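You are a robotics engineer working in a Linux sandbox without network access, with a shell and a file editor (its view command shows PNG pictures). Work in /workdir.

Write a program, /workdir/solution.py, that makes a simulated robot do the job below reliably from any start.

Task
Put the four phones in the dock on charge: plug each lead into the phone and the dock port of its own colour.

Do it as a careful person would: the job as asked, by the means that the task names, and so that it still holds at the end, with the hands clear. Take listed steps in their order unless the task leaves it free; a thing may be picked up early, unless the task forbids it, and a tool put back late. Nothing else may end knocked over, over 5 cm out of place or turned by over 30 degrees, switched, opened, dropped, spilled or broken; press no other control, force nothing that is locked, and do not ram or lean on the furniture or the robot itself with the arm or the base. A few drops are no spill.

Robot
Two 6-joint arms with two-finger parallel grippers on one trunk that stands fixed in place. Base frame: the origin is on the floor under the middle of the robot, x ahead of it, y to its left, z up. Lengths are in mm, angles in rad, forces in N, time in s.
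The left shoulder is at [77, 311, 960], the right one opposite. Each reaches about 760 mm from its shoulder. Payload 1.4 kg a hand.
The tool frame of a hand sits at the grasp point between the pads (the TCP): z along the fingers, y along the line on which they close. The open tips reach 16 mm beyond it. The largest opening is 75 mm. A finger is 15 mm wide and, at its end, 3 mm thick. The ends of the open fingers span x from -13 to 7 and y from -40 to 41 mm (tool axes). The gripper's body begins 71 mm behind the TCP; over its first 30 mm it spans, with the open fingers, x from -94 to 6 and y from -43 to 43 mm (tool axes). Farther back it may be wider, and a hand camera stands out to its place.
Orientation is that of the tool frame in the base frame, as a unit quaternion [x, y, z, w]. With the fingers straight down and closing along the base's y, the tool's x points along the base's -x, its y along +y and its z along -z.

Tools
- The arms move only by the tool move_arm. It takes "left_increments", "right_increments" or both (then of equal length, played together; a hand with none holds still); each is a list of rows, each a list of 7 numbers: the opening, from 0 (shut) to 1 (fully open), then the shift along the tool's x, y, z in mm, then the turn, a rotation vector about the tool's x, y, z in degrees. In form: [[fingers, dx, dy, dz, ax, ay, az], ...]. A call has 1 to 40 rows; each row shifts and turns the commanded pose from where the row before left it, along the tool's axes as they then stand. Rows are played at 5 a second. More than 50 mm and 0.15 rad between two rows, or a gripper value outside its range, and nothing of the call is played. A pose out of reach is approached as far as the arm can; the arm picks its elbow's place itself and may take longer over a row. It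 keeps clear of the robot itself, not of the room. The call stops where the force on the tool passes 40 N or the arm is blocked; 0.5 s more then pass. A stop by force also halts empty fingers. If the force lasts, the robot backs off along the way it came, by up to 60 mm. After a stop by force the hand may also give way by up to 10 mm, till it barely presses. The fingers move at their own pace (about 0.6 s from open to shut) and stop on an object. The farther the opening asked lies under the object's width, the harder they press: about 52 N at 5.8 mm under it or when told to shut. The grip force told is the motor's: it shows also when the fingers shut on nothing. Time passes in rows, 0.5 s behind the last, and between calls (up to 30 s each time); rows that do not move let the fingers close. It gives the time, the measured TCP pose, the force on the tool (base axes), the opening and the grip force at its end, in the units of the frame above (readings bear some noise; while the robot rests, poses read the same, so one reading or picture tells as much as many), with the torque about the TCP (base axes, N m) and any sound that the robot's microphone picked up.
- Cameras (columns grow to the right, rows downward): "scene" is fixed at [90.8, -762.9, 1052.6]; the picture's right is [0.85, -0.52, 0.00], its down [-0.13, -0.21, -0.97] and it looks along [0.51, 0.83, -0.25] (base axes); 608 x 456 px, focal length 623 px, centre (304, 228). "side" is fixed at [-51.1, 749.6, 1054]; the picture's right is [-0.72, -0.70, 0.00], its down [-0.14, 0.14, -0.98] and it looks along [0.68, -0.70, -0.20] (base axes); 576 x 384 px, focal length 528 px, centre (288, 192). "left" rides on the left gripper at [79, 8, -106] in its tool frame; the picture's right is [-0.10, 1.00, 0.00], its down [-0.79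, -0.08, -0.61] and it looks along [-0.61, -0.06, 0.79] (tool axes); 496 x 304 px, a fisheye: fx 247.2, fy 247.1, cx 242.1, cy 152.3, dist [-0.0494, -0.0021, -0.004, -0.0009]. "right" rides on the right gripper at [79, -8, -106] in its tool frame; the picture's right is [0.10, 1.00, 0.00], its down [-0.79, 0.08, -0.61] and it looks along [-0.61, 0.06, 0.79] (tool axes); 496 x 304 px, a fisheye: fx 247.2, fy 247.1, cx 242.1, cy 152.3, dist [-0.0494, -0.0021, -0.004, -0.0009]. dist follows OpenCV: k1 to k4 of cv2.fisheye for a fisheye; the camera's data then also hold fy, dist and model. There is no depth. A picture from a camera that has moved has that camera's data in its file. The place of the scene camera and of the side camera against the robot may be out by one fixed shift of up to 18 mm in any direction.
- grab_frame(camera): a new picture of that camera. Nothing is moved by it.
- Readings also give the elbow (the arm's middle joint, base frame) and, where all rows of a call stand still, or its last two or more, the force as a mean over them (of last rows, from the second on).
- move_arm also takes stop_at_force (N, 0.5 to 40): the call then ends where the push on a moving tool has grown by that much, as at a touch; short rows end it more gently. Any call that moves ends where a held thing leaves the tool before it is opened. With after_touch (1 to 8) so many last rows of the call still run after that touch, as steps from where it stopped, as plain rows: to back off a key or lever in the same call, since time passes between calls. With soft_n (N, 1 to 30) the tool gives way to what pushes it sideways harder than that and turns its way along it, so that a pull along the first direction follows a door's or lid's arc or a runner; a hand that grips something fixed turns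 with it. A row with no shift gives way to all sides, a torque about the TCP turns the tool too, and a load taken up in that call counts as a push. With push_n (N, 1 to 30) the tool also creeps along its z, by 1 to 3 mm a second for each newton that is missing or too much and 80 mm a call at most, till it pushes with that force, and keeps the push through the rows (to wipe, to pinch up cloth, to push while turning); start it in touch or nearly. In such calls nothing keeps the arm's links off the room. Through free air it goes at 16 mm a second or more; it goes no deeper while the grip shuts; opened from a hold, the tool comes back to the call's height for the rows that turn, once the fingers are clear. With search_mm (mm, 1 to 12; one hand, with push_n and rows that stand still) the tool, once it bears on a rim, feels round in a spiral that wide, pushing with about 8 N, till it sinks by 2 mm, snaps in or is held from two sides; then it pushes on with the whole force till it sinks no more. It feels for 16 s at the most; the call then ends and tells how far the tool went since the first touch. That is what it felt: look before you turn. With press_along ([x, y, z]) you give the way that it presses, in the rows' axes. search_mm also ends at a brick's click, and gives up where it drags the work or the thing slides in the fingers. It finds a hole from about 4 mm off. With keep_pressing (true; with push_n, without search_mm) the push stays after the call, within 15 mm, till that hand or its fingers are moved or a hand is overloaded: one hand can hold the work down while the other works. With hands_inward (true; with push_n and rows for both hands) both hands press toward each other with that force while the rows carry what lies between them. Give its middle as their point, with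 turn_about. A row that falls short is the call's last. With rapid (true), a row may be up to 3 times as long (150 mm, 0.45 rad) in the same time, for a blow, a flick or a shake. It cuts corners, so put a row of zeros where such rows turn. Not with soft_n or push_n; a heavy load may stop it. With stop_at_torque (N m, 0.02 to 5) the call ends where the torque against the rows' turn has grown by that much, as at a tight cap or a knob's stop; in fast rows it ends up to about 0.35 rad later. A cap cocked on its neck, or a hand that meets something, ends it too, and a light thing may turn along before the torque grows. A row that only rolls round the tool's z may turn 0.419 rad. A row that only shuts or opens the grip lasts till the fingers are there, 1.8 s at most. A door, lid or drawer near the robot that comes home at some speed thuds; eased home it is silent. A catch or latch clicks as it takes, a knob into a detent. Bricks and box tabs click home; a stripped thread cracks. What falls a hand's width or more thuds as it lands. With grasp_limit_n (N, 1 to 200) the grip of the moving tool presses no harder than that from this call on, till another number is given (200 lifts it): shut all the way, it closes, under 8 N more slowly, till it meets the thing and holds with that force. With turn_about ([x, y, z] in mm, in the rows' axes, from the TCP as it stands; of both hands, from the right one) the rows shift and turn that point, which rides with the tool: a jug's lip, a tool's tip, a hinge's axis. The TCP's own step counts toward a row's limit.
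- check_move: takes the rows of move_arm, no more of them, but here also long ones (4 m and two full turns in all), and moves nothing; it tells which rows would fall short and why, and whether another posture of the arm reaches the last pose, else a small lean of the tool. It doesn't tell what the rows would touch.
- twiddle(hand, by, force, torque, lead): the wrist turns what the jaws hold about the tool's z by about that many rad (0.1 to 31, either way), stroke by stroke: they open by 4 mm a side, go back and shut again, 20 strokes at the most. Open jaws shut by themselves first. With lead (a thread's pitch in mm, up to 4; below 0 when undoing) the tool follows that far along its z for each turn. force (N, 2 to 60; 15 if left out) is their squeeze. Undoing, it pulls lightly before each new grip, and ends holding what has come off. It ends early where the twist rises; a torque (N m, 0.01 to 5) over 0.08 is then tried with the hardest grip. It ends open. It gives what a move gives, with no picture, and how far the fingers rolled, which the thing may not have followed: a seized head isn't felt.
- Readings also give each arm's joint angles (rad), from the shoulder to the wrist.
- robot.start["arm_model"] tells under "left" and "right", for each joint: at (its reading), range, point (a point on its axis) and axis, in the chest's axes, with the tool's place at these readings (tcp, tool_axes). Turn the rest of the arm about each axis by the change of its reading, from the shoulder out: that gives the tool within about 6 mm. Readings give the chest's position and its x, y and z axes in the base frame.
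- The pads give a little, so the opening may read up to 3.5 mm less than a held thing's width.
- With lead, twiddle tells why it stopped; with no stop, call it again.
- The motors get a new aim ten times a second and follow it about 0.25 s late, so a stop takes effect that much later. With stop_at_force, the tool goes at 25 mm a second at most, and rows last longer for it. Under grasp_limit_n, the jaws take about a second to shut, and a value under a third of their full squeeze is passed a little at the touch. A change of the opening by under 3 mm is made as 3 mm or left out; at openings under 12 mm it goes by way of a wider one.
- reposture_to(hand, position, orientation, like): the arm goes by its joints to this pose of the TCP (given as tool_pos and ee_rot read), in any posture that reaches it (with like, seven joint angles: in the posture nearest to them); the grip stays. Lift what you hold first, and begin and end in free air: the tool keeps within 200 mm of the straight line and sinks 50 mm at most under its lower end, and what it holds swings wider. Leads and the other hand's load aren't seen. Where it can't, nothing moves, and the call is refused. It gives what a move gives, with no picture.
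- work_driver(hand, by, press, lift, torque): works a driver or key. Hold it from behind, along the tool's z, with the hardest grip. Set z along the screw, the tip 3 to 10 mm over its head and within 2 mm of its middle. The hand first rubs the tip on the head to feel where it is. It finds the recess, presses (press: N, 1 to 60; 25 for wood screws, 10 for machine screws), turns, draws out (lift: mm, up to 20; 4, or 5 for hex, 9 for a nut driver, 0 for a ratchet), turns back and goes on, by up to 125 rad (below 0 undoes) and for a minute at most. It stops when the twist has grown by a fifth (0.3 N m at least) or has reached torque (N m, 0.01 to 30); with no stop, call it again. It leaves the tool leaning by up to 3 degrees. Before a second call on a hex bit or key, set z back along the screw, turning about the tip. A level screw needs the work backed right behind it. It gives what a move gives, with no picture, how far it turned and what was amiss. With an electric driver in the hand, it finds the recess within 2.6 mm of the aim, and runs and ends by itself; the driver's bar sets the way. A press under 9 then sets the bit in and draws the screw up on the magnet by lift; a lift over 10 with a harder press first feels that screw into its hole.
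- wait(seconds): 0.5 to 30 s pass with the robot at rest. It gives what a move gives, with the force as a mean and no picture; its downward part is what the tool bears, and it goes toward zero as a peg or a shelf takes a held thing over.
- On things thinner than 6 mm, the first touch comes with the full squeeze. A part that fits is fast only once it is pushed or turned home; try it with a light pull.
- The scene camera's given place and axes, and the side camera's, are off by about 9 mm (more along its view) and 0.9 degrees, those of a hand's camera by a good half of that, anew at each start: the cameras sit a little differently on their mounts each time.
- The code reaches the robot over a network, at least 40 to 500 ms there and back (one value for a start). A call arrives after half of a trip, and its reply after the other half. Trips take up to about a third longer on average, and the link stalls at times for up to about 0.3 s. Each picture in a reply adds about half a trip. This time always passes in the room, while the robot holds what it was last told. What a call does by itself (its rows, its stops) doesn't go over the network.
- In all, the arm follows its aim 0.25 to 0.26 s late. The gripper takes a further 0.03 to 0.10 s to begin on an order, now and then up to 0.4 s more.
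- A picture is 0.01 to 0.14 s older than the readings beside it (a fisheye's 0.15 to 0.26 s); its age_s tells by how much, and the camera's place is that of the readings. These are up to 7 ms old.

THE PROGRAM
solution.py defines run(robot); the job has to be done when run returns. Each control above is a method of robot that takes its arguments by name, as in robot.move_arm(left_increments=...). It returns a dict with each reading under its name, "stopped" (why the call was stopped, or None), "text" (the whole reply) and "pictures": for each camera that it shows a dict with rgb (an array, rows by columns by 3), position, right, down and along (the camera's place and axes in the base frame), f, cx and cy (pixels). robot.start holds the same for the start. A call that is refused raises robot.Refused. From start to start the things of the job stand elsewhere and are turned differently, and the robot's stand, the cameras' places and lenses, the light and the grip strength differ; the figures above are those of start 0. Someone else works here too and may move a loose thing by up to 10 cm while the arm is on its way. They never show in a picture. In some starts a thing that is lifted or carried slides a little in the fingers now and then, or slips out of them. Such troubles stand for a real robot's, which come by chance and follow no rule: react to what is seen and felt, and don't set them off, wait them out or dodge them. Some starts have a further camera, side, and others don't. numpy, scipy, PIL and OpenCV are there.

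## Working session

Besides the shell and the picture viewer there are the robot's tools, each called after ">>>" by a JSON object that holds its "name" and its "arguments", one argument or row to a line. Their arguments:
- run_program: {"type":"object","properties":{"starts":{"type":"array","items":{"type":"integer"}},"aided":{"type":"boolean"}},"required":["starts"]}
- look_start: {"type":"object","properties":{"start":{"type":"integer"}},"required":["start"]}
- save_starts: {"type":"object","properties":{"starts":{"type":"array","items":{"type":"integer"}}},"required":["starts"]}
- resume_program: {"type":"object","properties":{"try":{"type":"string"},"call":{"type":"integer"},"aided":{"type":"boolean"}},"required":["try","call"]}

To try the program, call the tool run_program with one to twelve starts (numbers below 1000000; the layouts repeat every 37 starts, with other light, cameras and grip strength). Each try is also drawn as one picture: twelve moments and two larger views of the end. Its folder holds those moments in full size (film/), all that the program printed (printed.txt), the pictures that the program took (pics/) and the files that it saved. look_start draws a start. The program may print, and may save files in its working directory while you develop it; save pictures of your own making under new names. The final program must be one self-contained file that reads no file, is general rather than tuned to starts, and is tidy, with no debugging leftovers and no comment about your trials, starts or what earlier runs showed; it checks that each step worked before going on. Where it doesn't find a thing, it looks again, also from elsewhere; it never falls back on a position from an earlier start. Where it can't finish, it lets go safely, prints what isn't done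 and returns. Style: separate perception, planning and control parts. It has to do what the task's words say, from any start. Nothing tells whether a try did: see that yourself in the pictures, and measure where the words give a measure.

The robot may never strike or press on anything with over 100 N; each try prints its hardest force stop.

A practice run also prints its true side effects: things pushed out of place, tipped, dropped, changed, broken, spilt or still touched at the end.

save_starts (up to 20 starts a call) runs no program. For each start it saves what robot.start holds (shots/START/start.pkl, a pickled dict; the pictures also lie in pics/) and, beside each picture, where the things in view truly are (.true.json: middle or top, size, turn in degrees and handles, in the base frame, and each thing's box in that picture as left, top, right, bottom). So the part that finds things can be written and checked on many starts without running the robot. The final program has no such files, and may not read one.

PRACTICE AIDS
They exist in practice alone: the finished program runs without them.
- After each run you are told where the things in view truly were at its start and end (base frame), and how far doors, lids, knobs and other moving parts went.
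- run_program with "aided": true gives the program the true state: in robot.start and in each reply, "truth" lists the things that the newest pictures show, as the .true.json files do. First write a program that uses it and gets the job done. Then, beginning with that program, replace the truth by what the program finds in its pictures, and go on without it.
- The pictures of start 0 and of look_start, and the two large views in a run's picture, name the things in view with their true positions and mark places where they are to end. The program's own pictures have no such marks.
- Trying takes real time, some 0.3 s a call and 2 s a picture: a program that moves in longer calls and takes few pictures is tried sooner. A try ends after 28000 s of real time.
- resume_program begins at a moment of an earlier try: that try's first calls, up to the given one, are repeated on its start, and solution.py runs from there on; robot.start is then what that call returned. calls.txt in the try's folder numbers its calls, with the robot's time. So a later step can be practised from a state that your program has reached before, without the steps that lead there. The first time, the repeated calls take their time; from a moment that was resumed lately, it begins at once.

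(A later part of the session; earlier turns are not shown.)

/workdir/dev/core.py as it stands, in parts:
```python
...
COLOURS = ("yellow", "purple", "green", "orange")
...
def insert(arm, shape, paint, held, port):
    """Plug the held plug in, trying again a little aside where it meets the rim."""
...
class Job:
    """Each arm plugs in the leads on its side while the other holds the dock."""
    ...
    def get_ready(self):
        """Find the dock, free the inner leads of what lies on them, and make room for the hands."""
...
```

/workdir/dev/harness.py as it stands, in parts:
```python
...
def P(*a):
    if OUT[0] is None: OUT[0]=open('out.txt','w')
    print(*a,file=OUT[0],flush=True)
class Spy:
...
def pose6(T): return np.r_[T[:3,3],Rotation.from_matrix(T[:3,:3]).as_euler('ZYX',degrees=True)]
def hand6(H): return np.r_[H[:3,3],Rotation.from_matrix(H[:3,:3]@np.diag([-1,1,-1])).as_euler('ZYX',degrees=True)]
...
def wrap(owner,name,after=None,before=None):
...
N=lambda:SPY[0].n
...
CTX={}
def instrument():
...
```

>>> {"name": "run_program", "arguments": {
  "starts": [301,302,303,304,305,306,307,308,309,310,311,312]
}}

```text
start 301: the program ran to its end; ended at 1281 s after 731 calls; force stops 1, the hardest at 40 N; side effects: none; picture: runs/082_start301/film.png
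truly, at the start (base frame, mm): yellow lead middle [327.0, 364.0, 722.0]; wide yellow plug middle [392.0, 423.0, 724.0], turned -61.0 degrees; slim yellow plug middle [413.0, 387.0, 724.0], turned -61.0 degrees; purple lead middle [479.0, 288.0, 722.0]; wide purple plug middle [565.0, 308.0, 724.0], turned -91.0 degrees; slim purple plug middle [564.0, 266.0, 724.0], turned -91.0 degrees; green lead middle [543.0, -187.0, 723.0]; wide green plug middle [622.0, -152.0, 724.0], turned -77.0 degrees; slim green plug middle [632.0, -193.0, 724.0], turned -77.0 degrees; orange lead middle [464.0, -200.0, 722.0]; wide orange plug middle [549.0, -179.0, 724.0], turned -90.0 degrees; slim orange plug middle [550.0, -221.0, 724.0], turned -90.0 degrees; teal phone middle [665.0, -440.0, 724.0], turned 86.0 degrees; red phone middle [665.0, -550.0, 724.0], turned 98.0 degrees; microfibre cloth middle [646.0, -277.0, 723.0], its own corners [[715.0, -344.0, 723.0], [711.0, -214.0, 725.0], [581.0, -213.0, 723.0], [585.0, -342.0, 723.0]], 100% lying open; black circuit board middle [650.0, -715.0, 721.0], turned 82.0 degrees
truly, at the end (base frame, mm): yellow lead middle [328.0, 195.0, 736.0]; wide yellow plug middle [409.0, 220.0, 742.0], turned -91.0 degrees; slim yellow plug middle [408.0, 179.0, 771.0], turned -91.0 degrees; purple lead middle [326.0, 113.0, 735.0]; wide purple plug middle [407.0, 138.0, 742.0], turned -91.0 degrees; slim purple plug middle [406.0, 95.0, 771.0], turned -91.0 degrees; green lead middle [326.0, -7.0, 740.0]; wide green plug middle [403.0, -26.0, 742.0], turned -92.0 degrees; slim green plug middle [404.0, 13.0, 771.0], turned -91.0 degrees; orange lead middle [323.0, -89.0, 741.0]; wide orange plug middle [401.0, -108.0, 742.0], turned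 -92.0 degrees; slim orange plug middle [402.0, -68.0, 771.0], turned -91.0 degrees; yellow phone middle [490.0, 177.0, 771.0], turned -91.0 degrees; curing lamp key middle [645.0, 340.0, 784.0], slid to -0.0 (shut 0.0, open 2.0); ultraviolet curing lamp middle [645.0, 380.0, 752.0], turned -90.0 degrees; orange phone middle [484.0, -70.0, 771.0], turned -91.0 degrees
truly, parts that move: curing lamp key slides from 0 (shut) to 2 (open) mm: -0 at the start, -0 to -0 on the way, -0 at the end; new phone battery pull tab turns from -9 (shut) to 180 (open) degrees: -9 at the start, -9 to -9 on the way, -9 at the end
Setback: the plug would not go in.

start 302: the program ran to its end; ended at 879 s after 598 calls; force stops 0; side effects: none; picture: runs/082_start302/film.png
truly, at the start (base frame, mm): yellow lead middle [341.0, 428.0, 722.0]; wide yellow plug middle [429.0, 422.0, 724.0], turned -108.0 degrees; slim yellow plug middle [416.0, 381.0, 724.0], turned -108.0 degrees; purple lead middle [308.0, 339.0, 722.0]; wide purple plug middle [395.0, 330.0, 724.0], turned -110.0 degrees; slim purple plug middle [381.0, 290.0, 724.0], turned -110.0 degrees; green lead middle [326.0, -182.0, 722.0]; wide green plug middle [412.0, -164.0, 724.0], turned -92.0 degrees; slim green plug middle [411.0, -206.0, 724.0], turned -92.0 degrees; orange lead middle [448.0, -219.0, 722.0]; wide orange plug middle [511.0, -152.0, 724.0], turned -75.0 degrees; slim orange plug middle [523.0, -193.0, 724.0], turned -75.0 degrees; purple phone middle [439.0, 110.0, 771.0], turned -89.0 degrees; yellow phone middle [437.0, 192.0, 771.0], turned -89.0 degrees; green phone middle [440.0, 28.0, 771.0], turned -89.0 degrees; charging dock middle [443.0, 69.0, 748.0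], turned -89.0 degrees
truly, at the end (base frame, mm): yellow lead middle [275.0, 204.0, 735.0]; wide yellow plug middle [355.0, 232.0, 742.0], turned -89.0 degrees; slim yellow plug middle [356.0, 191.0, 771.0], turned -89.0 degrees; purple lead middle [277.0, 122.0, 735.0]; wide purple plug middle [356.0, 150.0, 742.0], turned -89.0 degrees; slim purple plug middle [357.0, 109.0, 771.0], turned -89.0 degrees; green lead middle [281.0, 2.0, 741.0]; wide green plug middle [360.0, -14.0, 742.0], turned -89.0 degrees; slim green plug middle [359.0, 26.0, 771.0], turned -89.0 degrees; orange lead middle [283.0, -87.0, 741.0]; wide orange plug middle [361.0, -96.0, 742.0], turned -90.0 degrees; slim orange plug middle [361.0, -56.0, 770.0], turned -89.0 degrees; yellow phone middle [438.0, 193.0, 771.0], turned -89.0 degrees; curing lamp key middle [595.0, 340.0, 784.0], slid to -0.0 (shut 0.0, open 2.0); ultraviolet curing lamp middle [595.0, 380.0, 752.0], turned -90.0 degrees; microfibre cloth middle [596.0, -277.0, 723.0], its own corners [[665.0, -344.0, 723.0], [661.0, -214.0, 725.0], [531.0, -213.0, 723.0], [535.0, -342.0, 723.0]], 100% lying open
truly, parts that move: curing lamp key slides from 0 (shut) to 2 (open) mm: -0 at the start, -0 to -0 on the way, -0 at the end

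start 303: the program ran to its end; ended at 870 s after 628 calls; force stops 0; side effects: none; picture: runs/082_start303/film.png
truly, at the start (base frame, mm): yellow lead middle [501.0, 459.0, 722.0]; wide yellow plug middle [589.0, 454.0, 724.0], turned -108.0 degrees; slim yellow plug middle [577.0, 413.0, 724.0], turned -108.0 degrees; purple lead middle [427.0, 392.0, 722.0]; wide purple plug middle [514.0, 382.0, 724.0], turned -110.0 degrees; slim purple plug middle [500.0, 343.0, 724.0], turned -110.0 degrees; green lead middle [675.0, -97.0, 722.0]; wide green plug middle [761.0, -77.0, 724.0], turned -91.0 degrees; slim green plug middle [761.0, -119.0, 724.0], turned -91.0 degrees; orange lead middle [455.0, -267.0, 722.0]; wide orange plug middle [522.0, -210.0, 724.0], turned -63.0 degrees; slim orange plug middle [541.0, -247.0, 724.0], turned -63.0 degrees; orange phone middle [574.0, -4.0, 771.0], turned -87.0 degrees; green phone middle [570.0, 78.0, 771.0], turned -87.0 degrees; charging dock middle [571.0, 119.0, 748.0], turned -87.0 degrees; purple phone middle [566.0, 160.0, 771.0], turned -87.0 degrees
truly, at the end (base frame, mm): yellow lead middle [399.0, 248.0, 735.0]; wide yellow plug middle [478.0, 279.0, 742.0], turned -87.0 degrees; slim yellow plug middle [480.0, 238.0, 771.0], turned -87.0 degrees; purple lead middle [404.0, 166.0, 734.0]; wide purple plug middle [482.0, 197.0, 742.0], turned -87.0 degrees; slim purple plug middle [484.0, 157.0, 771.0], turned -87.0 degrees; green lead middle [412.0, 51.0, 738.0]; wide green plug middle [491.0, 33.0, 742.0], turned -87.0 degrees; slim green plug middle [489.0, 74.0, 771.0], turned -87.0 degrees; orange lead middle [416.0, -33.0, 740.0]; wide orange plug middle [495.0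, -49.0, 742.0], turned -87.0 degrees; slim orange plug middle [493.0, -8.0, 771.0], turned -87.0 degrees; yellow phone middle [562.0, 242.0, 771.0], turned -87.0 degrees; ultraviolet curing lamp middle [745.0, 430.0, 752.0], turned -90.0 degrees; microfibre cloth middle [746.0, -227.0, 723.0], its own corners [[815.0, -294.0, 723.0], [811.0, -164.0, 725.0], [681.0, -162.0, 723.0], [685.0, -292.0, 723.0]], 100% lying open; purple phone middle [566.0, 161.0, 771.0], turned -87.0 degrees
truly, parts that move: curing lamp key slides from 0 (shut) to 2 (open) mm: -0 at the start, -0 to -0 on the way, -0 at the end

start 304: the program ran to its end; ended at 836 s after 599 calls; force stops 0; side effects: none; picture: runs/082_start304/film.png
truly, at the start (base frame, mm): yellow lead middle [391.0, 366.0, 722.0]; wide yellow plug middle [469.0, 405.0, 724.0], turned -77.0 degrees; slim yellow plug middle [479.0, 365.0, 724.0], turned -78.0 degrees; purple lead middle [465.0, 314.0, 722.0]; wide purple plug middle [553.0, 307.0, 724.0], turned -108.0 degrees; slim purple plug middle [540.0, 267.0, 724.0], turned -108.0 degrees; green lead middle [541.0, -241.0, 726.0]; wide green plug middle [614.0, -191.0, 724.0], turned -70.0 degrees; slim green plug middle [629.0, -231.0, 724.0], turned -70.0 degrees; orange lead middle [461.0, -240.0, 722.0]; wide orange plug middle [546.0, -264.0, 724.0], turned -119.0 degrees; slim orange plug middle [526.0, -301.0, 724.0], turned -119.0 degrees; orange phone middle [471.0, -101.0, 771.0], turned -95.0 degrees; green phone middle [479.0, -19.0, 771.0], turned -95.0 degrees; yellow phone middle [494.0, 144.0, 771.0], turned -95.0 degrees; purple phone middle [486.0, 63.0, 771.0], turned -95.0 degrees
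truly, at the end (base frame, mm): yellow lead middle [333.0, 175.0, 737.0]; wide yellow plug middle [416.0, 193.0, 742.0], turned -95.0 degrees; slim yellow plug middle [412.0, 153.0, 771.0], turned -96.0 degrees; purple lead middle [326.0, 93.0, 736.0]; wide purple plug middle [409.0, 111.0, 742.0], turned -95.0 degrees; slim purple plug middle [405.0, 71.0, 771.0], turned -95.0 degrees; green lead middle [316.0, -33.0, 744.0]; wide green plug middle [393.0, -52.0, 742.0], turned -96.0 degrees; slim green plug middle [397.0, -13.0, 771.0], turned -95.0 degrees; orange lead middle [310.0, -108.0, 739.0]; wide orange plug middle [386.0, -134.0, 742.0], turned -96.0 degrees; slim orange plug middle [390.0, -94.0, 771.0], turned -95.0 degrees; curing lamp key middle [645.0, 290.0, 784.0], slid to -0.0 (shut 0.0, open 2.0); ultraviolet curing lamp middle [645.0, 330.0, 752.0], turned -90.0 degrees; yellow phone middle [494.0, 144.0, 771.0], turned -96.0 degrees; orange phone middle [472.0, -101.0, 771.0], turned -95.0 degrees
truly, parts that move: curing lamp key slides from 0 (shut) to 2 (open) mm: -0 at the start, -0 to -0 on the way, -0 at the end

start 305: the program ran to its end; ended at 950 s after 695 calls; force stops 0; side effects: none; picture: runs/082_start305/film.png
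truly, at the start (base frame, mm): yellow lead middle [468.0, 382.0, 722.0]; wide yellow plug middle [544.0, 425.0, 724.0], turned -74.0 degrees; slim yellow plug middle [556.0, 384.0, 724.0], turned -74.0 degrees; purple lead middle [388.0, 310.0, 722.0]; wide purple plug middle [476.0, 307.0, 724.0], turned -106.0 degrees; slim purple plug middle [465.0, 266.0, 724.0], turned -106.0 degrees; green lead middle [461.0, -181.0, 722.0]; wide green plug middle [547.0, -167.0, 724.0], turned -94.0 degrees; slim green plug middle [545.0, -208.0, 724.0], turned -94.0 degrees; orange lead middle [360.0, -283.0, 722.0]; wide orange plug middle [441.0, -247.0, 724.0], turned -80.0 degrees; slim orange plug middle [448.0, -288.0, 724.0], turned -80.0 degrees; orange phone middle [512.0, -78.0, 771.0], turned -90.0 degrees; green phone middle [512.0, 4.0, 771.0], turned -90.0 degrees; yellow phone middle [514.0, 168.0, 771.0], turned -90.0 degrees; purple phone middle [513.0, 86.0, 771.0], turned -90.0 degrees
truly, at the end (base frame, mm): yellow lead middle [350.0, 184.0, 739.0]; wide yellow plug middle [432.0, 210.0, 742.0], turned -91.0 degrees; slim yellow plug middle [432.0, 169.0, 771.0], turned -90.0 degrees; purple lead middle [350.0, 103.0, 739.0]; wide purple plug middle [431.0, 128.0, 742.0], turned -90.0 degrees; slim purple plug middle [431.0, 88.0, 771.0], turned -90.0 degrees; green lead middle [369.0, -56.0, 746.0]; wide green plug middle [428.0, -35.0, 742.0], turned -92.0 degrees; slim green plug middle [430.0, 3.0, 771.0], turned -89.0 degrees; orange lead middle [352.0, -108.0, 742.0]; wide orange plug middle [429.0, -118.0, 742.0], turned -91.0 degrees; slim orange plug middle [430.0, -78.0, 771.0], turned -90.0 degrees; curing lamp key middle [645.0,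 340.0, 784.0], slid to -0.0 (shut 0.0, open 2.0); ultraviolet curing lamp middle [645.0, 380.0, 752.0], turned -90.0 degrees; yellow phone middle [514.0, 168.0, 771.0], turned -90.0 degrees; microfibre cloth middle [646.0, -277.0, 723.0], its own corners [[715.0, -344.0, 723.0], [711.0, -214.0, 725.0], [581.0, -213.0, 723.0], [585.0, -342.0, 723.0]], 100% lying open
truly, parts that move: curing lamp key slides from 0 (shut) to 2 (open) mm: -0 at the start, -0 to -0 on the way, -0 at the end

start 306: the program ran to its end; ended at 929 s after 635 calls; force stops 0; side effects: none; picture: runs/082_start306/film.png
truly, at the start (base frame, mm): yellow lead middle [439.0, 392.0, 722.0]; wide yellow plug middle [527.0, 392.0, 724.0], turned -104.0 degrees; slim yellow plug middle [517.0, 351.0, 724.0], turned -104.0 degrees; purple lead middle [445.0, 279.0, 722.0]; wide purple plug middle [531.0, 293.0, 724.0], turned -94.0 degrees; slim purple plug middle [529.0, 251.0, 724.0], turned -94.0 degrees; green lead middle [424.0, -238.0, 722.0]; wide green plug middle [509.0, -215.0, 724.0], turned -88.0 degrees; slim green plug middle [511.0, -257.0, 724.0], turned -88.0 degrees; orange lead middle [457.0, -323.0, 722.0]; wide orange plug middle [542.0, -300.0, 724.0], turned -89.0 degrees; slim orange plug middle [543.0, -342.0, 724.0], turned -89.0 degrees; orange phone middle [501.0, -126.0, 771.0], turned -88.0 degrees; green phone middle [498.0, -44.0, 771.0], turned -88.0 degrees; charging dock middle [500.0, -3.0, 748.0], turned -88.0 degrees; purple phone middle [496.0, 38.0, 771.0], turned -88.0 degrees
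truly, at the end (base frame, mm): yellow lead middle [330.0, 130.0, 736.0]; wide yellow plug middle [410.0, 159.0, 742.0], turned -88.0 degrees; slim yellow plug middle [411.0, 118.0, 771.0], turned -88.0 degrees; purple lead middle [332.0, 49.0, 736.0]; wide purple plug middle [412.0, 77.0, 742.0], turned -88.0 degrees; slim purple plug middle [413.0, 36.0, 771.0], turned -88.0 degrees; green lead middle [340.0, -83.0, 743.0]; wide green plug middle [418.0, -88.0, 742.0], turned -89.0 degrees; slim green plug middle [417.0, -48.0, 771.0], turned -88.0 degrees; orange lead middle [341.0, -156.0, 742.0]; wide orange plug middle [420.0, -170.0, 742.0], turned -88.0 degrees; slim orange plug middle [419.0, -129.0, 771.0], turned -88.0 degrees; orange phone middle [501.0, -126.0, 771.0], turned -88.0 degrees; yellow phone middle [494.0, 120.0, 771.0], turned -88.0 degrees; curing lamp key middle [645.0, 290.0, 784.0], slid to -0.0 (shut 0.0, open 2.0); ultraviolet curing lamp middle [645.0, 330.0, 752.0], turned -90.0 degrees
truly, parts that move: curing lamp key slides from 0 (shut) to 2 (open) mm: -0 at the start, -0 to -0 on the way, -0 at the end

start 307: the program ran to its end; ended at 994 s after 641 calls; force stops 0; side effects: none; picture: runs/082_start307/film.png
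truly, at the start (base frame, mm): yellow lead middle [355.0, 371.0, 722.0]; wide yellow plug middle [443.0, 375.0, 724.0], turned -101.0 degrees; slim yellow plug middle [435.0, 333.0, 724.0], turned -101.0 degrees; purple lead middle [360.0, 288.0, 722.0]; wide purple plug middle [448.0, 296.0, 724.0], turned -99.0 degrees; slim purple plug middle [442.0, 255.0, 724.0], turned -99.0 degrees; green lead middle [376.0, -296.0, 723.0]; wide green plug middle [442.0, -233.0, 724.0], turned -60.0 degrees; slim green plug middle [452.0, -264.0, 725.0], turned -48.0 degrees; orange lead middle [442.0, -337.0, 724.0]; wide orange plug middle [530.0, -329.0, 724.0], turned -98.0 degrees; slim orange plug middle [523.0, -371.0, 724.0], turned -99.0 degrees; yellow phone middle [470.0, 127.0, 771.0], turned -82.0 degrees; purple phone middle [482.0, 45.0, 771.0], turned -82.0 degrees; orange phone middle [505.0, -117.0, 771.0], turned -82.0 degrees; green phone middle [494.0, -36.0, 771.0], turned -82.0 degrees
truly, at the end (base frame, mm): yellow lead middle [308.0, 118.0, 734.0]; wide yellow plug middle [383.0, 155.0, 742.0], turned -82.0 degrees; slim yellow plug middle [389.0, 115.0, 771.0], turned -82.0 degrees; purple lead middle [319.0, 38.0, 734.0]; wide purple plug middle [395.0, 74.0, 742.0], turned -82.0 degrees; slim purple plug middle [400.0, 35.0, 771.0], turned -82.0 degrees; green lead middle [374.0, -120.0, 752.0]; wide green plug middle [418.0, -88.0, 742.0], turned -82.0 degrees; slim green plug middle [413.0, -49.0, 771.0], turned -81.0 degrees; orange lead middle [351.0, -156.0, 742.0]; wide orange plug middle [430.0, -169.0, 742.0], turned -82.0 degrees; slim orange plug middle [425.0, -129.0, 771.0], turned -82.0 degrees; orange phone middle [506.0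, -117.0, 771.0], turned -82.0 degrees; microfibre cloth middle [646.0, -327.0, 723.0], its own corners [[715.0, -394.0, 723.0], [711.0, -264.0, 725.0], [581.0, -263.0, 723.0], [585.0, -392.0, 723.0]], 100% lying open; yellow phone middle [470.0, 127.0, 771.0], turned -82.0 degrees; ultraviolet curing lamp middle [645.0, 330.0, 752.0], turned -90.0 degrees
truly, parts that move: curing lamp key slides from 0 (shut) to 2 (open) mm: -0 at the start, -0 to -0 on the way, -0 at the end

start 308: the program ran to its end; ended at 920 s after 624 calls; force stops 0; side effects: none; picture: runs/082_start308/film.png
truly, at the start (base frame, mm): yellow lead middle [420.0, 440.0, 722.0]; wide yellow plug middle [506.0, 459.0, 724.0], turned -91.0 degrees; slim yellow plug middle [505.0, 417.0, 724.0], turned -91.0 degrees; purple lead middle [389.0, 297.0, 722.0]; wide purple plug middle [477.0, 309.0, 724.0], turned -96.0 degrees; slim purple plug middle [472.0, 267.0, 724.0], turned -96.0 degrees; green lead middle [438.0, -190.0, 722.0]; wide green plug middle [525.0, -174.0, 724.0], turned -93.0 degrees; slim green plug middle [523.0, -216.0, 724.0], turned -93.0 degrees; orange lead middle [404.0, -342.0, 722.0]; wide orange plug middle [480.0, -298.0, 724.0], turned -74.0 degrees; slim orange plug middle [492.0, -338.0, 724.0], turned -74.0 degrees; yellow phone middle [489.0, 178.0, 771.0], turned -89.0 degrees; purple phone middle [490.0, 96.0, 771.0], turned -89.0 degrees; green phone middle [492.0, 14.0, 771.0], turned -89.0 degrees; charging dock middle [495.0, 56.0, 748.0], turned -89.0 degrees
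truly, at the end (base frame, mm): yellow lead middle [326.0, 190.0, 736.0]; wide yellow plug middle [406.0, 218.0, 742.0], turned -89.0 degrees; slim yellow plug middle [407.0, 177.0, 771.0], turned -89.0 degrees; purple lead middle [328.0, 108.0, 736.0]; wide purple plug middle [408.0, 136.0, 742.0], turned -89.0 degrees; slim purple plug middle [409.0, 95.0, 771.0], turned -89.0 degrees; green lead middle [332.0, -15.0, 742.0]; wide green plug middle [411.0, -28.0, 742.0], turned -89.0 degrees; slim green plug middle [410.0, 11.0, 771.0], turned -89.0 degrees; orange lead middle [334.0, -94.0, 742.0]; wide orange plug middle [413.0, -110.0, 742.0], turned -89.0 degrees; slim orange plug middle [412.0, -70.0, 771.0], turned -89.0 degrees; yellow phone middle [489.0, 179.0, 771.0], turned -89.0 degrees; curing lamp key middle [645.0, 340.0, 784.0], slid to -0.0 (shut 0.0, open 2.0); ultraviolet curing lamp middle [645.0, 380.0, 752.0], turned -90.0 degrees; microfibre cloth middle [646.0, -277.0, 723.0], its own corners [[715.0, -344.0, 723.0], [711.0, -214.0, 725.0], [581.0, -213.0, 723.0], [585.0, -342.0, 723.0]], 100% lying open
truly, parts that move: curing lamp key slides from 0 (shut) to 2 (open) mm: -0 at the start, -0 to -0 on the way, -0 at the end

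start 309: the program ran to its end; ended at 1012 s after 671 calls; force stops 0; side effects: none; picture: runs/082_start309/film.png
truly, at the start (base frame, mm): yellow lead middle [453.0, 425.0, 722.0]; wide yellow plug middle [510.0, 492.0, 724.0], turned -54.0 degrees; slim yellow plug middle [535.0, 458.0, 724.0], turned -54.0 degrees; purple lead middle [411.0, 358.0, 722.0]; wide purple plug middle [497.0, 377.0, 724.0], turned -90.0 degrees; slim purple plug middle [496.0, 335.0, 724.0], turned -92.0 degrees; green lead middle [342.0, -140.0, 722.0]; wide green plug middle [429.0, -122.0, 724.0], turned -92.0 degrees; slim green plug middle [428.0, -164.0, 724.0], turned -92.0 degrees; orange lead middle [546.0, -126.0, 722.0]; wide orange plug middle [624.0, -85.0, 724.0], turned -76.0 degrees; slim orange plug middle [634.0, -125.0, 724.0], turned -76.0 degrees; purple phone middle [494.0, 152.0, 771.0], turned -94.0 degrees; yellow phone middle [499.0, 234.0, 771.0], turned -94.0 degrees; green phone middle [488.0, 70.0, 771.0], turned -94.0 degrees; charging dock middle [494.0, 111.0, 748.0], turned -94.0 degrees
truly, at the end (base frame, mm): yellow lead middle [338.0, 260.0, 738.0]; wide yellow plug middle [421.0, 280.0, 742.0], turned -94.0 degrees; slim yellow plug middle [418.0, 240.0, 771.0], turned -94.0 degrees; purple lead middle [332.0, 179.0, 737.0]; wide purple plug middle [415.0, 198.0, 742.0], turned -94.0 degrees; slim purple plug middle [412.0, 158.0, 771.0], turned -94.0 degrees; green lead middle [327.0, 57.0, 741.0]; wide green plug middle [404.0, 35.0, 742.0], turned -94.0 degrees; slim green plug middle [407.0, 75.0, 771.0], turned -94.0 degrees; orange lead middle [322.0, -26.0, 741.0]; wide orange plug middle [398.0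, -47.0, 742.0], turned -95.0 degrees; slim orange plug middle [401.0, -7.0, 771.0], turned -94.0 degrees; curing lamp key middle [645.0, 390.0, 784.0], slid to -0.0 (shut 0.0, open 2.0); ultraviolet curing lamp middle [645.0, 430.0, 752.0], turned -90.0 degrees; yellow phone middle [500.0, 234.0, 771.0], turned -94.0 degrees; green circuit board middle [625.0, 280.0, 721.0], turned 85.0 degrees
truly, parts that move: curing lamp key slides from 0 (shut) to 2 (open) mm: -0 at the start, -0 to -0 on the way, -0 at the end
Setback: the plug is not between the fingers.

start 310: the program ran to its end; ended at 1655 s after 1008 calls; force stops 0; side effects: none; picture: runs/082_start310/film.png
truly, at the start (base frame, mm): yellow lead middle [356.0, 498.0, 722.0]; wide yellow plug middle [418.0, 560.0, 724.0], turned -59.0 degrees; slim yellow plug middle [440.0, 524.0, 724.0], turned -59.0 degrees; purple lead middle [415.0, 446.0, 722.0]; wide purple plug middle [499.0, 473.0, 724.0], turned -86.0 degrees; slim purple plug middle [502.0, 431.0, 724.0], turned -86.0 degrees; green lead middle [463.0, -69.0, 722.0]; wide green plug middle [545.0, -31.0, 724.0], turned -86.0 degrees; slim green plug middle [548.0, -73.0, 724.0], turned -86.0 degrees; orange lead middle [350.0, -202.0, 722.0]; wide orange plug middle [418.0, -146.0, 724.0], turned -64.0 degrees; slim orange plug middle [437.0, -183.0, 724.0], turned -64.0 degrees; orange phone middle [420.0, 22.0, 771.0], turned -91.0 degrees; green phone middle [422.0, 104.0, 771.0], turned -91.0 degrees; charging dock middle [427.0, 145.0, 748.0], turned -91.0 degrees; purple phone middle [425.0, 186.0, 771.0], turned -91.0 degrees
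truly, at the end (base frame, mm): yellow lead middle [283.0, 297.0, 738.0]; wide yellow plug middle [362.0, 326.0, 742.0], turned -87.0 degrees; slim yellow plug middle [365.0, 285.0, 771.0], turned -87.0 degrees; purple lead middle [286.0, 216.0, 737.0]; wide purple plug middle [367.0, 245.0, 742.0], turned -87.0 degrees; slim purple plug middle [368.0, 204.0, 771.0], turned -87.0 degrees; green lead middle [298.0, 90.0, 741.0]; wide green plug middle [376.0, 81.0, 742.0], turned -87.0 degrees; slim green plug middle [374.0, 121.0, 771.0], turned -86.0 degrees; orange lead middle [302.0, 8.0, 742.0]; wide orange plug middle [381.0, -1.0, 742.0], turned -87.0 degrees; slim orange plug middle [379.0, 39.0, 771.0], turned -87.0 degrees; yellow phone middle [447.0, 290.0, 771.0], turned -87.0 degrees; curing lamp key middle [595.0, 440.0, 784.0], slid to -0.0 (shut 0.0, open 2.0); ultraviolet curing lamp middle [595.0, 480.0, 752.0], turned -90.0 degrees; teal phone middle [615.0, -340.0, 724.0], turned 86.0 degrees
truly, parts that move: curing lamp key slides from 0 (shut) to 2 (open) mm: -0 at the start, -0 to -0 on the way, -0 at the end
Setback: the right arm was held up.
Setback: the fingers missed the dock's wall.
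Setback: the fingers missed the dock's wall.
Setback: the right arm was held up.

start 311: the program ran to its end; ended at 1766 s after 1002 calls; force stops 0; side effects: none; picture: runs/082_start311/film.png
truly, at the start (base frame, mm): yellow lead middle [374.0, 391.0, 722.0]; wide yellow plug middle [443.0, 445.0, 724.0], turned -66.0 degrees; slim yellow plug middle [461.0, 407.0, 724.0], turned -66.0 degrees; purple lead middle [339.0, 300.0, 722.0]; wide purple plug middle [419.0, 336.0, 724.0], turned -80.0 degrees; slim purple plug middle [427.0, 295.0, 724.0], turned -80.0 degrees; green lead middle [479.0, -146.0, 722.0]; wide green plug middle [567.0, -138.0, 724.0], turned -99.0 degrees; slim green plug middle [561.0, -180.0, 724.0], turned -99.0 degrees; orange lead middle [358.0, -246.0, 722.0]; wide orange plug middle [443.0, -269.0, 724.0], turned -119.0 degrees; slim orange plug middle [422.0, -306.0, 724.0], turned -119.0 degrees; orange phone middle [414.0, -75.0, 772.0], turned -90.0 degrees; yellow phone middle [414.0, 170.0, 771.0], turned -90.0 degrees; green phone middle [414.0, 6.0, 772.0], turned -90.0 degrees; purple phone middle [414.0, 88.0, 771.0], turned -90.0 degrees
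truly, at the end (base frame, mm): yellow lead middle [282.0, 194.0, 737.0]; wide yellow plug middle [362.0, 223.0, 742.0], turned -88.0 degrees; slim yellow plug middle [364.0, 182.0, 771.0], turned -88.0 degrees; purple lead middle [286.0, 112.0, 737.0]; wide purple plug middle [366.0, 141.0, 742.0], turned -88.0 degrees; slim purple plug middle [367.0, 101.0, 771.0], turned -88.0 degrees; green lead middle [336.0, -26.0, 740.0]; wide green plug middle [372.0, -23.0, 742.0], turned -88.0 degrees; slim green plug middle [371.0, 19.0, 771.0], turned -88.0 degrees; orange lead middle [297.0, -93.0, 742.0]; wide orange plug middle [376.0, -105.0, 742.0], turned -88.0 degrees; slim orange plug middle [374.0, -65.0, 771.0], turned -86.0 degrees; yellow phone middle [446.0, 185.0, 771.0], turned -88.0 degrees; curing lamp key middle [595.0, 340.0, 784.0], slid to -0.0 (shut 0.0, open 2.0); ultraviolet curing lamp middle [595.0, 380.0, 752.0], turned -90.0 degrees; microfibre cloth middle [596.0, -277.0, 723.0], its own corners [[665.0, -344.0, 723.0], [661.0, -214.0, 725.0], [531.0, -213.0, 723.0], [535.0, -342.0, 723.0]], 100% lying open
truly, parts that move: curing lamp key slides from 0 (shut) to 2 (open) mm: -0 at the start, -0 to -0 on the way, -0 at the end
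Setback: the right arm was held up.
Setback: the fingers missed the dock's wall.
Setback: the fingers missed the dock's wall.

start 312: the program ran to its end; ended at 1027 s after 684 calls; force stops 0; side effects: none; picture: runs/082_start312/film.png
truly, at the start (base frame, mm): yellow lead middle [498.0, 530.0, 722.0]; wide yellow plug middle [581.0, 499.0, 724.0], turned -124.0 degrees; slim yellow plug middle [557.0, 464.0, 724.0], turned -124.0 degrees; purple lead middle [457.0, 334.0, 722.0]; wide purple plug middle [531.0, 382.0, 724.0], turned -71.0 degrees; slim purple plug middle [545.0, 342.0, 724.0], turned -71.0 degrees; green lead middle [435.0, -121.0, 722.0]; wide green plug middle [523.0, -116.0, 724.0], turned -100.0 degrees; slim green plug middle [516.0, -157.0, 724.0], turned -100.0 degrees; orange lead middle [607.0, -166.0, 722.0]; wide orange plug middle [664.0, -99.0, 724.0], turned -54.0 degrees; slim orange plug middle [689.0, -133.0, 724.0], turned -54.0 degrees; yellow phone middle [497.0, 237.0, 771.0], turned -87.0 degrees
truly, at the end (base frame, mm): yellow lead middle [334.0, 244.0, 736.0]; wide yellow plug middle [413.0, 274.0, 742.0], turned -87.0 degrees; slim yellow plug middle [415.0, 233.0, 771.0], turned -87.0 degrees; purple lead middle [339.0, 162.0, 734.0]; wide purple plug middle [417.0, 192.0, 742.0], turned -87.0 degrees; slim purple plug middle [419.0, 152.0, 771.0], turned -87.0 degrees; green lead middle [347.0, 45.0, 737.0]; wide green plug middle [425.0, 28.0, 742.0], turned -88.0 degrees; slim green plug middle [423.0, 69.0, 771.0], turned -87.0 degrees; orange lead middle [351.0, -41.0, 736.0]; wide orange plug middle [428.0, -54.0, 742.0], turned -88.0 degrees; slim orange plug middle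 [427.0, -14.0, 771.0], turned -87.0 degrees; yellow phone middle [498.0, 237.0, 771.0], turned -87.0 degrees; curing lamp key middle [695.0, 390.0, 784.0], slid to -0.0 (shut 0.0, open 2.0); ultraviolet curing lamp middle [695.0, 430.0, 752.0], turned -90.0 degrees; microfibre cloth middle [696.0, -227.0, 723.0], its own corners [[765.0, -293.0, 723.0], [760.0, -164.0, 725.0], [631.0, -164.0, 723.0], [636.0, -293.0, 723.0]], 100% lying open
truly, parts that move: curing lamp key slides from 0 (shut) to 2 (open) mm: -0 at the start, -0 to -0 on the way, -0 at the end; new phone battery pull tab turns from -9 (shut) to 180 (open) degrees: -9 at the start, -9 to -9 on the way, -9 at the end
```

```bash
cd /workdir; ls runs/082_start305; for d in runs/080_* runs/081_*; do echo "$d $(( ${d##*start} % 37 )): $(tr '\n' '|' < $d/printed.txt) $(grep -c 'lifted dock' $d/out.txt)"; done; grep -h "under dock\|lifted dock\|TROUBLE in lift" runs/080_start199/out.txt runs/080_start200/out.txt runs/081_start237/out.txt  runs/081_start243/out.txt  runs/081_start244/out.txt
```

```text
calls.txt
film
film.png
pics
printed.txt
solution.py
runs/080_start186 1:  0
runs/080_start189 4:  0
runs/080_start194 9:  0
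runs/080_start198 13:  0
runs/080_start199 14: Setback: the right arm was held up.|Setback: the plug is not between the fingers.| 0
runs/080_start200 15:  1
runs/080_start205 20:  0
runs/080_start206 21: Setback: the dock's corner is out of reach.|Setback: the dock's corner is out of reach.|Setback: the dock's corner is out of reach.| 0
runs/080_start214 29:  0
runs/080_start220 35: Setback: the plug is not between the fingers.| 0
runs/080_start221 36:  0
runs/080_start224 2:  0
runs/081_start236 14: Setback: the right arm was held up.| 0
runs/081_start237 15: Setback: the plug is not between the fingers.|Setback: the right arm was held up.| 2
runs/081_start243 21:  0
runs/081_start244 22:  0
48 under dock [-90.8  35.1]
56 under dock [  7.4 140.1]
89 TROUBLE in lift_dock the right arm was held up
48 under dock [-44.    2.8]
56 under dock [  3.4 111.5]
95 lifted dock 28 [421.0, 66.0, 749.0]
48 under dock [-43.4   2.7]
56 under dock [31. 98.]
94 lifted dock 28 [421.0, 68.0, 749.0]
173 lifted dock 10 [426.0, 72.0, 748.0]
48 under dock [-27.6   3.8]
59 under dock [ -0.3 141.7]
48 under dock [ 7.6 29.7]
118 under dock [-4.5  2.9]
```

View /workdir/runs/082_start305/film.png

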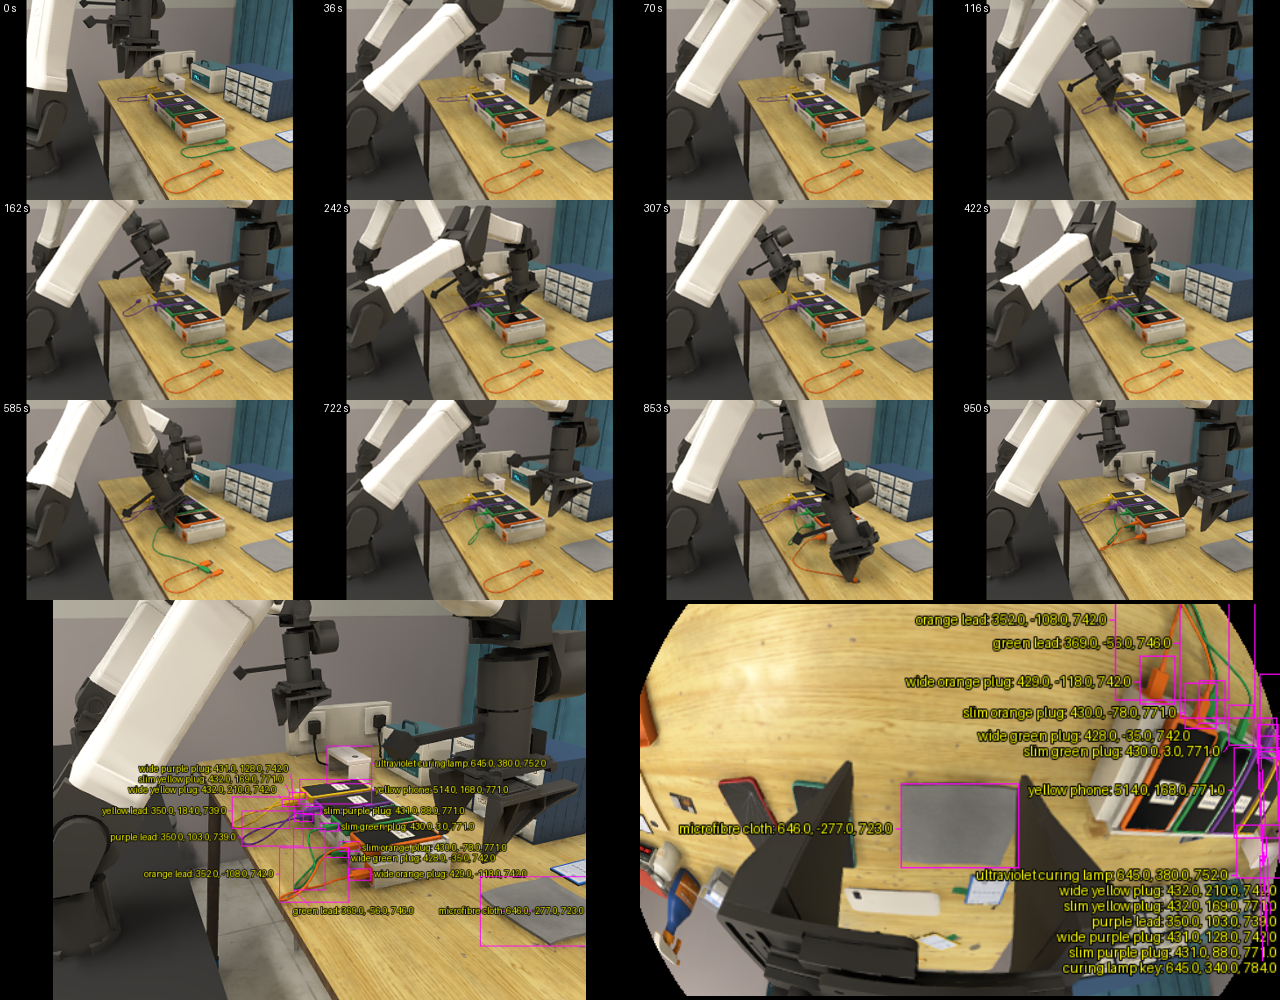

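```bash
mkdir -p /workdir/dev/ends; cd /workdir/dev; cat > seat.py <<'E'
"""seat.py FILE: lines 'start: 16 numbers (x y of wide,slim for yellow,purple,green,orange) | yellow phone x y'"""
import sys,numpy as np
from scipy.optimize import least_squares
Y=[164,123,82,41,-82,-41,-164,-123]; X=[-13,-11.5]*4
for l in open(sys.argv[1]):
    if not l.strip(): continue
    n,r=l.split(':'); a,b=r.split('|'); P=np.array(a.split(),float).reshape(8,2); ph=np.array(b.split(),float)
    def loc(v,Q):
        c,s=np.cos(v[2]),np.sin(v[2]); return (Q-v[:2])@np.array([[c,-s],[s,c]])
    f=least_squares(lambda v:(loc(v,P)-np.c_[X,Y]).ravel(),[*P.mean(0),0],loss='soft_l1',f_scale=0.5)
    R=loc(f.x,P)-np.c_[X,Y]
    print(n,'out',(-R[:,0]).round(1),'aside max',np.abs(R[:,1]).max().round(1),'phone x',loc(f.x,ph[None])[0].round(1))
E
cat > ends/082.txt <<'E'
301: 409 220 408 179 407 138 406 95 403 -26 404 13 401 -108 402 -68 | 490 177
302: 355 232 356 191 356 150 357 109 360 -14 359 26 361 -96 361 -56 | 438 193
303: 478 279 480 238 482 197 484 157 491 33 489 74 495 -49 493 -8 | 562 242
304: 416 193 412 153 409 111 405 71 393 -52 397 -13 386 -134 390 -94 | 494 144
305: 432 210 432 169 431 128 431 88 428 -35 430 3 429 -118 430 -78 | 514 168
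306: 410 159 411 118 412 77 413 36 418 -88 417 -48 420 -170 419 -129 | 494 120
307: 383 155 389 115 395 74 400 35 418 -88 413 -49 430 -169 425 -129 | 470 127
308: 406 218 407 177 408 136 409 95 411 -28 410 11 413 -110 412 -70 | 489 179
309: 421 280 418 240 415 198 412 158 404 35 407 75 398 -47 401 -7 | 500 234
310: 362 326 365 285 367 245 368 204 376 81 374 121 381 -1 379 39 | 447 290
311: 362 223 364 182 366 141 367 101 372 -23 371 19 376 -105 374 -65 | 446 185
312: 413 274 415 233 417 192 419 152 425 28 423 69 428 -54 427 -14 | 498 237
E
python3 seat.py ends/082.txt; cat ../runs/082_start305/calls.txt | head -3
```

```text
301 out [-0.7  0.8 -0.7  0.7 -0.7  0.7 -0.7  0.7] aside max 1.7 phone x [ 69.7 123.4]
302 out [-0.9  0.4 -0.3  1.  -1.   0.7 -0.4  0.3] aside max 0.9 phone x [ 70.1 123.5]
303 out [-0.9  0.8 -0.6  1.1 -0.9  0.4 -0.6  0.8] aside max 1.0 phone x [ 69.8 122.8]
304 out [-0.7  1.1 -1.3  0.5 -0.3  0.8 -0.8  0.4] aside max 1.7 phone x [ 69.9 122.6]
305 out [-0.7  0.3 -0.6  0.5  0.7  0.6 -1.1 -0.2] aside max 2.0 phone x [ 70.2 122.9]
306 out [-1.   0.8 -0.4  1.5 -1.   0.2 -0.4  0.8] aside max 1.5 phone x [ 70.7 122.9]
307 out [-0.7  0.6 -0.9  1.3 -0.3  0.5 -0.5  0.2] aside max 1.5 phone x [ 69.8 123.5]
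308 out [-0.6  0.8 -0.9  0.4 -0.6  1.1 -0.9  0.8] aside max 1.8 phone x [ 69.7 123.5]
309 out [-0.9  0.8 -0.6  1.1 -0.9  0.4 -0.5  0.7] aside max 0.8 phone x [ 69.9 123.5]
310 out [-0.5  0.4 -0.8  2.  -0.5  0.8 -0.8  0.5] aside max 0.7 phone x [ 70.3 123. ]
311 out [-0.6  0.6 -1.2  1.  -0.4  0.4 -1.   0.9] aside max 1.2 phone x [ 69.9 122.6]
312 out [-0.6  0.9 -0.7  0.6 -1.1  0.5 -0.3  0.4] aside max 1.2 phone x [ 70.7 123.3]
1 0.2 s check_move
2 4.2 s move_arm
3 4.2 s check_move
```

```bash
cd /workdir; cp dev/core.py bak/core_082.py; cat dev/stub_main.py; sed -n 200,230p dev/harness.py; cat > dev/stub_ready.py <<'E'
import sys; sys.path.insert(0,'/workdir/dev')
from harness import *
def run(robot):
    robot=Spy(robot); instrument()
    def pressed(r,a,*x,**k):
        if CTX.get('lift'): P('      ',N(),'press',hand6(a.hand),'F',a.force,'w',a.width)
    wrap(Arm,'press',pressed)
    def opened(r,a,*x,**k):
        if CTX.get('lift'): P('      ',N(),'opening',hand6(a.hand),'F',a.force,'w',a.width)
    wrap(Arm,'set_opening',opened)
    def pre(a,d):
        CTX['lift']=1; T=SPY[0].T
        P(N(),'LIFT',round(d),pose6(a.calibration.dock)[:4],[(k[:6],T[k]['centre'],T[k]['yaw']) for k in T if 'dock' in k or k.split()[0] in COLOURS and 'phone' in k])
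    wrap(core,'lift_dock',None,pre)
    wrap(core,'park',None,lambda a:CTX.update(lift=0))
    job=Job(robot)
    try: job.get_ready()
    except Exception: P(traceback.format_exc())
    T=SPY[0].T
    P(N(),'READY',[(k[:6],T[k]['centre'],T[k]['yaw']) for k in T if 'dock' in k or k.split()[0] in COLOURS and 'phone' in k])
E
cp dev/stub_ready.py solution.py
```

```text
import sys; sys.path.insert(0,'/workdir/dev')
from harness import *
def run(robot):
    robot=Spy(robot); instrument()
    try: core.run(robot)
    except Exception: P(traceback.format_exc())
    P('time',time.time()-robot.t0)
```

>>> {"name": "run_program", "arguments": {
  "starts": [310,311],
  "aided": true
}}

```text
start 310: the program ran to its end; ended at 601 s after 381 calls; force stops 0; side effects: none; picture: runs/083_start310/film.png
truly, at the start (base frame, mm): yellow lead middle [356.0, 498.0, 722.0]; wide yellow plug middle [418.0, 560.0, 724.0], turned -59.0 degrees; slim yellow plug middle [440.0, 524.0, 724.0], turned -59.0 degrees; purple lead middle [415.0, 446.0, 722.0]; wide purple plug middle [499.0, 473.0, 724.0], turned -86.0 degrees; slim purple plug middle [502.0, 431.0, 724.0], turned -86.0 degrees; green lead middle [463.0, -69.0, 722.0]; wide green plug middle [545.0, -31.0, 724.0], turned -86.0 degrees; slim green plug middle [548.0, -73.0, 724.0], turned -86.0 degrees; orange lead middle [350.0, -202.0, 722.0]; wide orange plug middle [418.0, -146.0, 724.0], turned -64.0 degrees; slim orange plug middle [437.0, -183.0, 724.0], turned -64.0 degrees; orange phone middle [420.0, 22.0, 771.0], turned -91.0 degrees; green phone middle [422.0, 104.0, 771.0], turned -91.0 degrees; charging dock middle [427.0, 145.0, 748.0], turned -91.0 degrees; purple phone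 middle [425.0, 186.0, 771.0], turned -91.0 degrees
truly, at the end (base frame, mm): yellow lead middle [356.0, 498.0, 722.0]; wide yellow plug middle [418.0, 560.0, 724.0], turned -59.0 degrees; slim yellow plug middle [440.0, 524.0, 724.0], turned -59.0 degrees; purple lead middle [415.0, 446.0, 722.0]; wide purple plug middle [499.0, 473.0, 724.0], turned -86.0 degrees; slim purple plug middle [502.0, 431.0, 724.0], turned -86.0 degrees; green lead middle [463.0, -69.0, 722.0]; wide green plug middle [545.0, -31.0, 724.0], turned -86.0 degrees; slim green plug middle [548.0, -73.0, 724.0], turned -86.0 degrees; orange lead middle [350.0, -202.0, 722.0]; wide orange plug middle [418.0, -146.0, 724.0], turned -64.0 degrees; slim orange plug middle [437.0, -183.0, 724.0], turned -64.0 degrees; yellow phone middle [451.0, 298.0, 771.0], turned -87.0 degrees; curing lamp key middle [595.0, 440.0, 784.0], slid to -0.0 (shut 0.0, open 2.0); ultraviolet curing lamp middle [595.0, 480.0, 752.0], turned -90.0 degrees; teal phone middle [615.0, -340.0, 724.0], turned 86.0 degrees
truly, parts that move: curing lamp key slides from 0 (shut) to 2 (open) mm: -0 at the start, -0 to -0 on the way, -0 at the end
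Setback: the fingers missed the dock's wall.
Setback: the right arm was held up.

start 311: the program ran to its end; ended at 652 s after 410 calls; force stops 0; side effects: none; picture: runs/083_start311/film.png
truly, at the start (base frame, mm): yellow lead middle [374.0, 391.0, 722.0]; wide yellow plug middle [443.0, 445.0, 724.0], turned -66.0 degrees; slim yellow plug middle [461.0, 407.0, 724.0], turned -66.0 degrees; purple lead middle [339.0, 300.0, 722.0]; wide purple plug middle [419.0, 336.0, 724.0], turned -80.0 degrees; slim purple plug middle [427.0, 295.0, 724.0], turned -80.0 degrees; green lead middle [479.0, -146.0, 722.0]; wide green plug middle [567.0, -138.0, 724.0], turned -99.0 degrees; slim green plug middle [561.0, -180.0, 724.0], turned -99.0 degrees; orange lead middle [358.0, -246.0, 722.0]; wide orange plug middle [443.0, -269.0, 724.0], turned -119.0 degrees; slim orange plug middle [422.0, -306.0, 724.0], turned -119.0 degrees; orange phone middle [414.0, -75.0, 772.0], turned -90.0 degrees; yellow phone middle [414.0, 170.0, 771.0], turned -90.0 degrees; green phone middle [414.0, 6.0, 772.0], turned -90.0 degrees; purple phone middle [414.0, 88.0, 771.0], turned -90.0 degrees
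truly, at the end (base frame, mm): yellow lead middle [374.0, 391.0, 722.0]; wide yellow plug middle [443.0, 445.0, 724.0], turned -66.0 degrees; slim yellow plug middle [461.0, 407.0, 724.0], turned -66.0 degrees; purple lead middle [339.0, 300.0, 722.0]; wide purple plug middle [419.0, 336.0, 724.0], turned -80.0 degrees; slim purple plug middle [427.0, 295.0, 724.0], turned -80.0 degrees; green lead middle [479.0, -146.0, 722.0]; wide green plug middle [567.0, -138.0, 724.0], turned -99.0 degrees; slim green plug middle [561.0, -180.0, 724.0], turned -99.0 degrees; orange lead middle [358.0, -246.0, 722.0]; wide orange plug middle [443.0, -269.0, 724.0], turned -119.0 degrees; slim orange plug middle [422.0, -306.0, 724.0], turned -119.0 degrees; yellow phone middle [446.0, 197.0, 771.0], turned -90.0 degrees; curing lamp key middle [595.0, 340.0, 784.0], slid to -0.0 (shut 0.0, open 2.0); ultraviolet curing lamp middle [595.0, 380.0, 752.0], turned -90.0 degrees; microfibre cloth middle [596.0, -277.0, 723.0], its own corners [[665.0, -344.0, 723.0], [661.0, -214.0, 725.0], [531.0, -213.0, 723.0], [535.0, -342.0, 723.0]], 100% lying open
truly, parts that move: curing lamp key slides from 0 (shut) to 2 (open) mm: -0 at the start, -0 to -0 on the way, -0 at the end
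```

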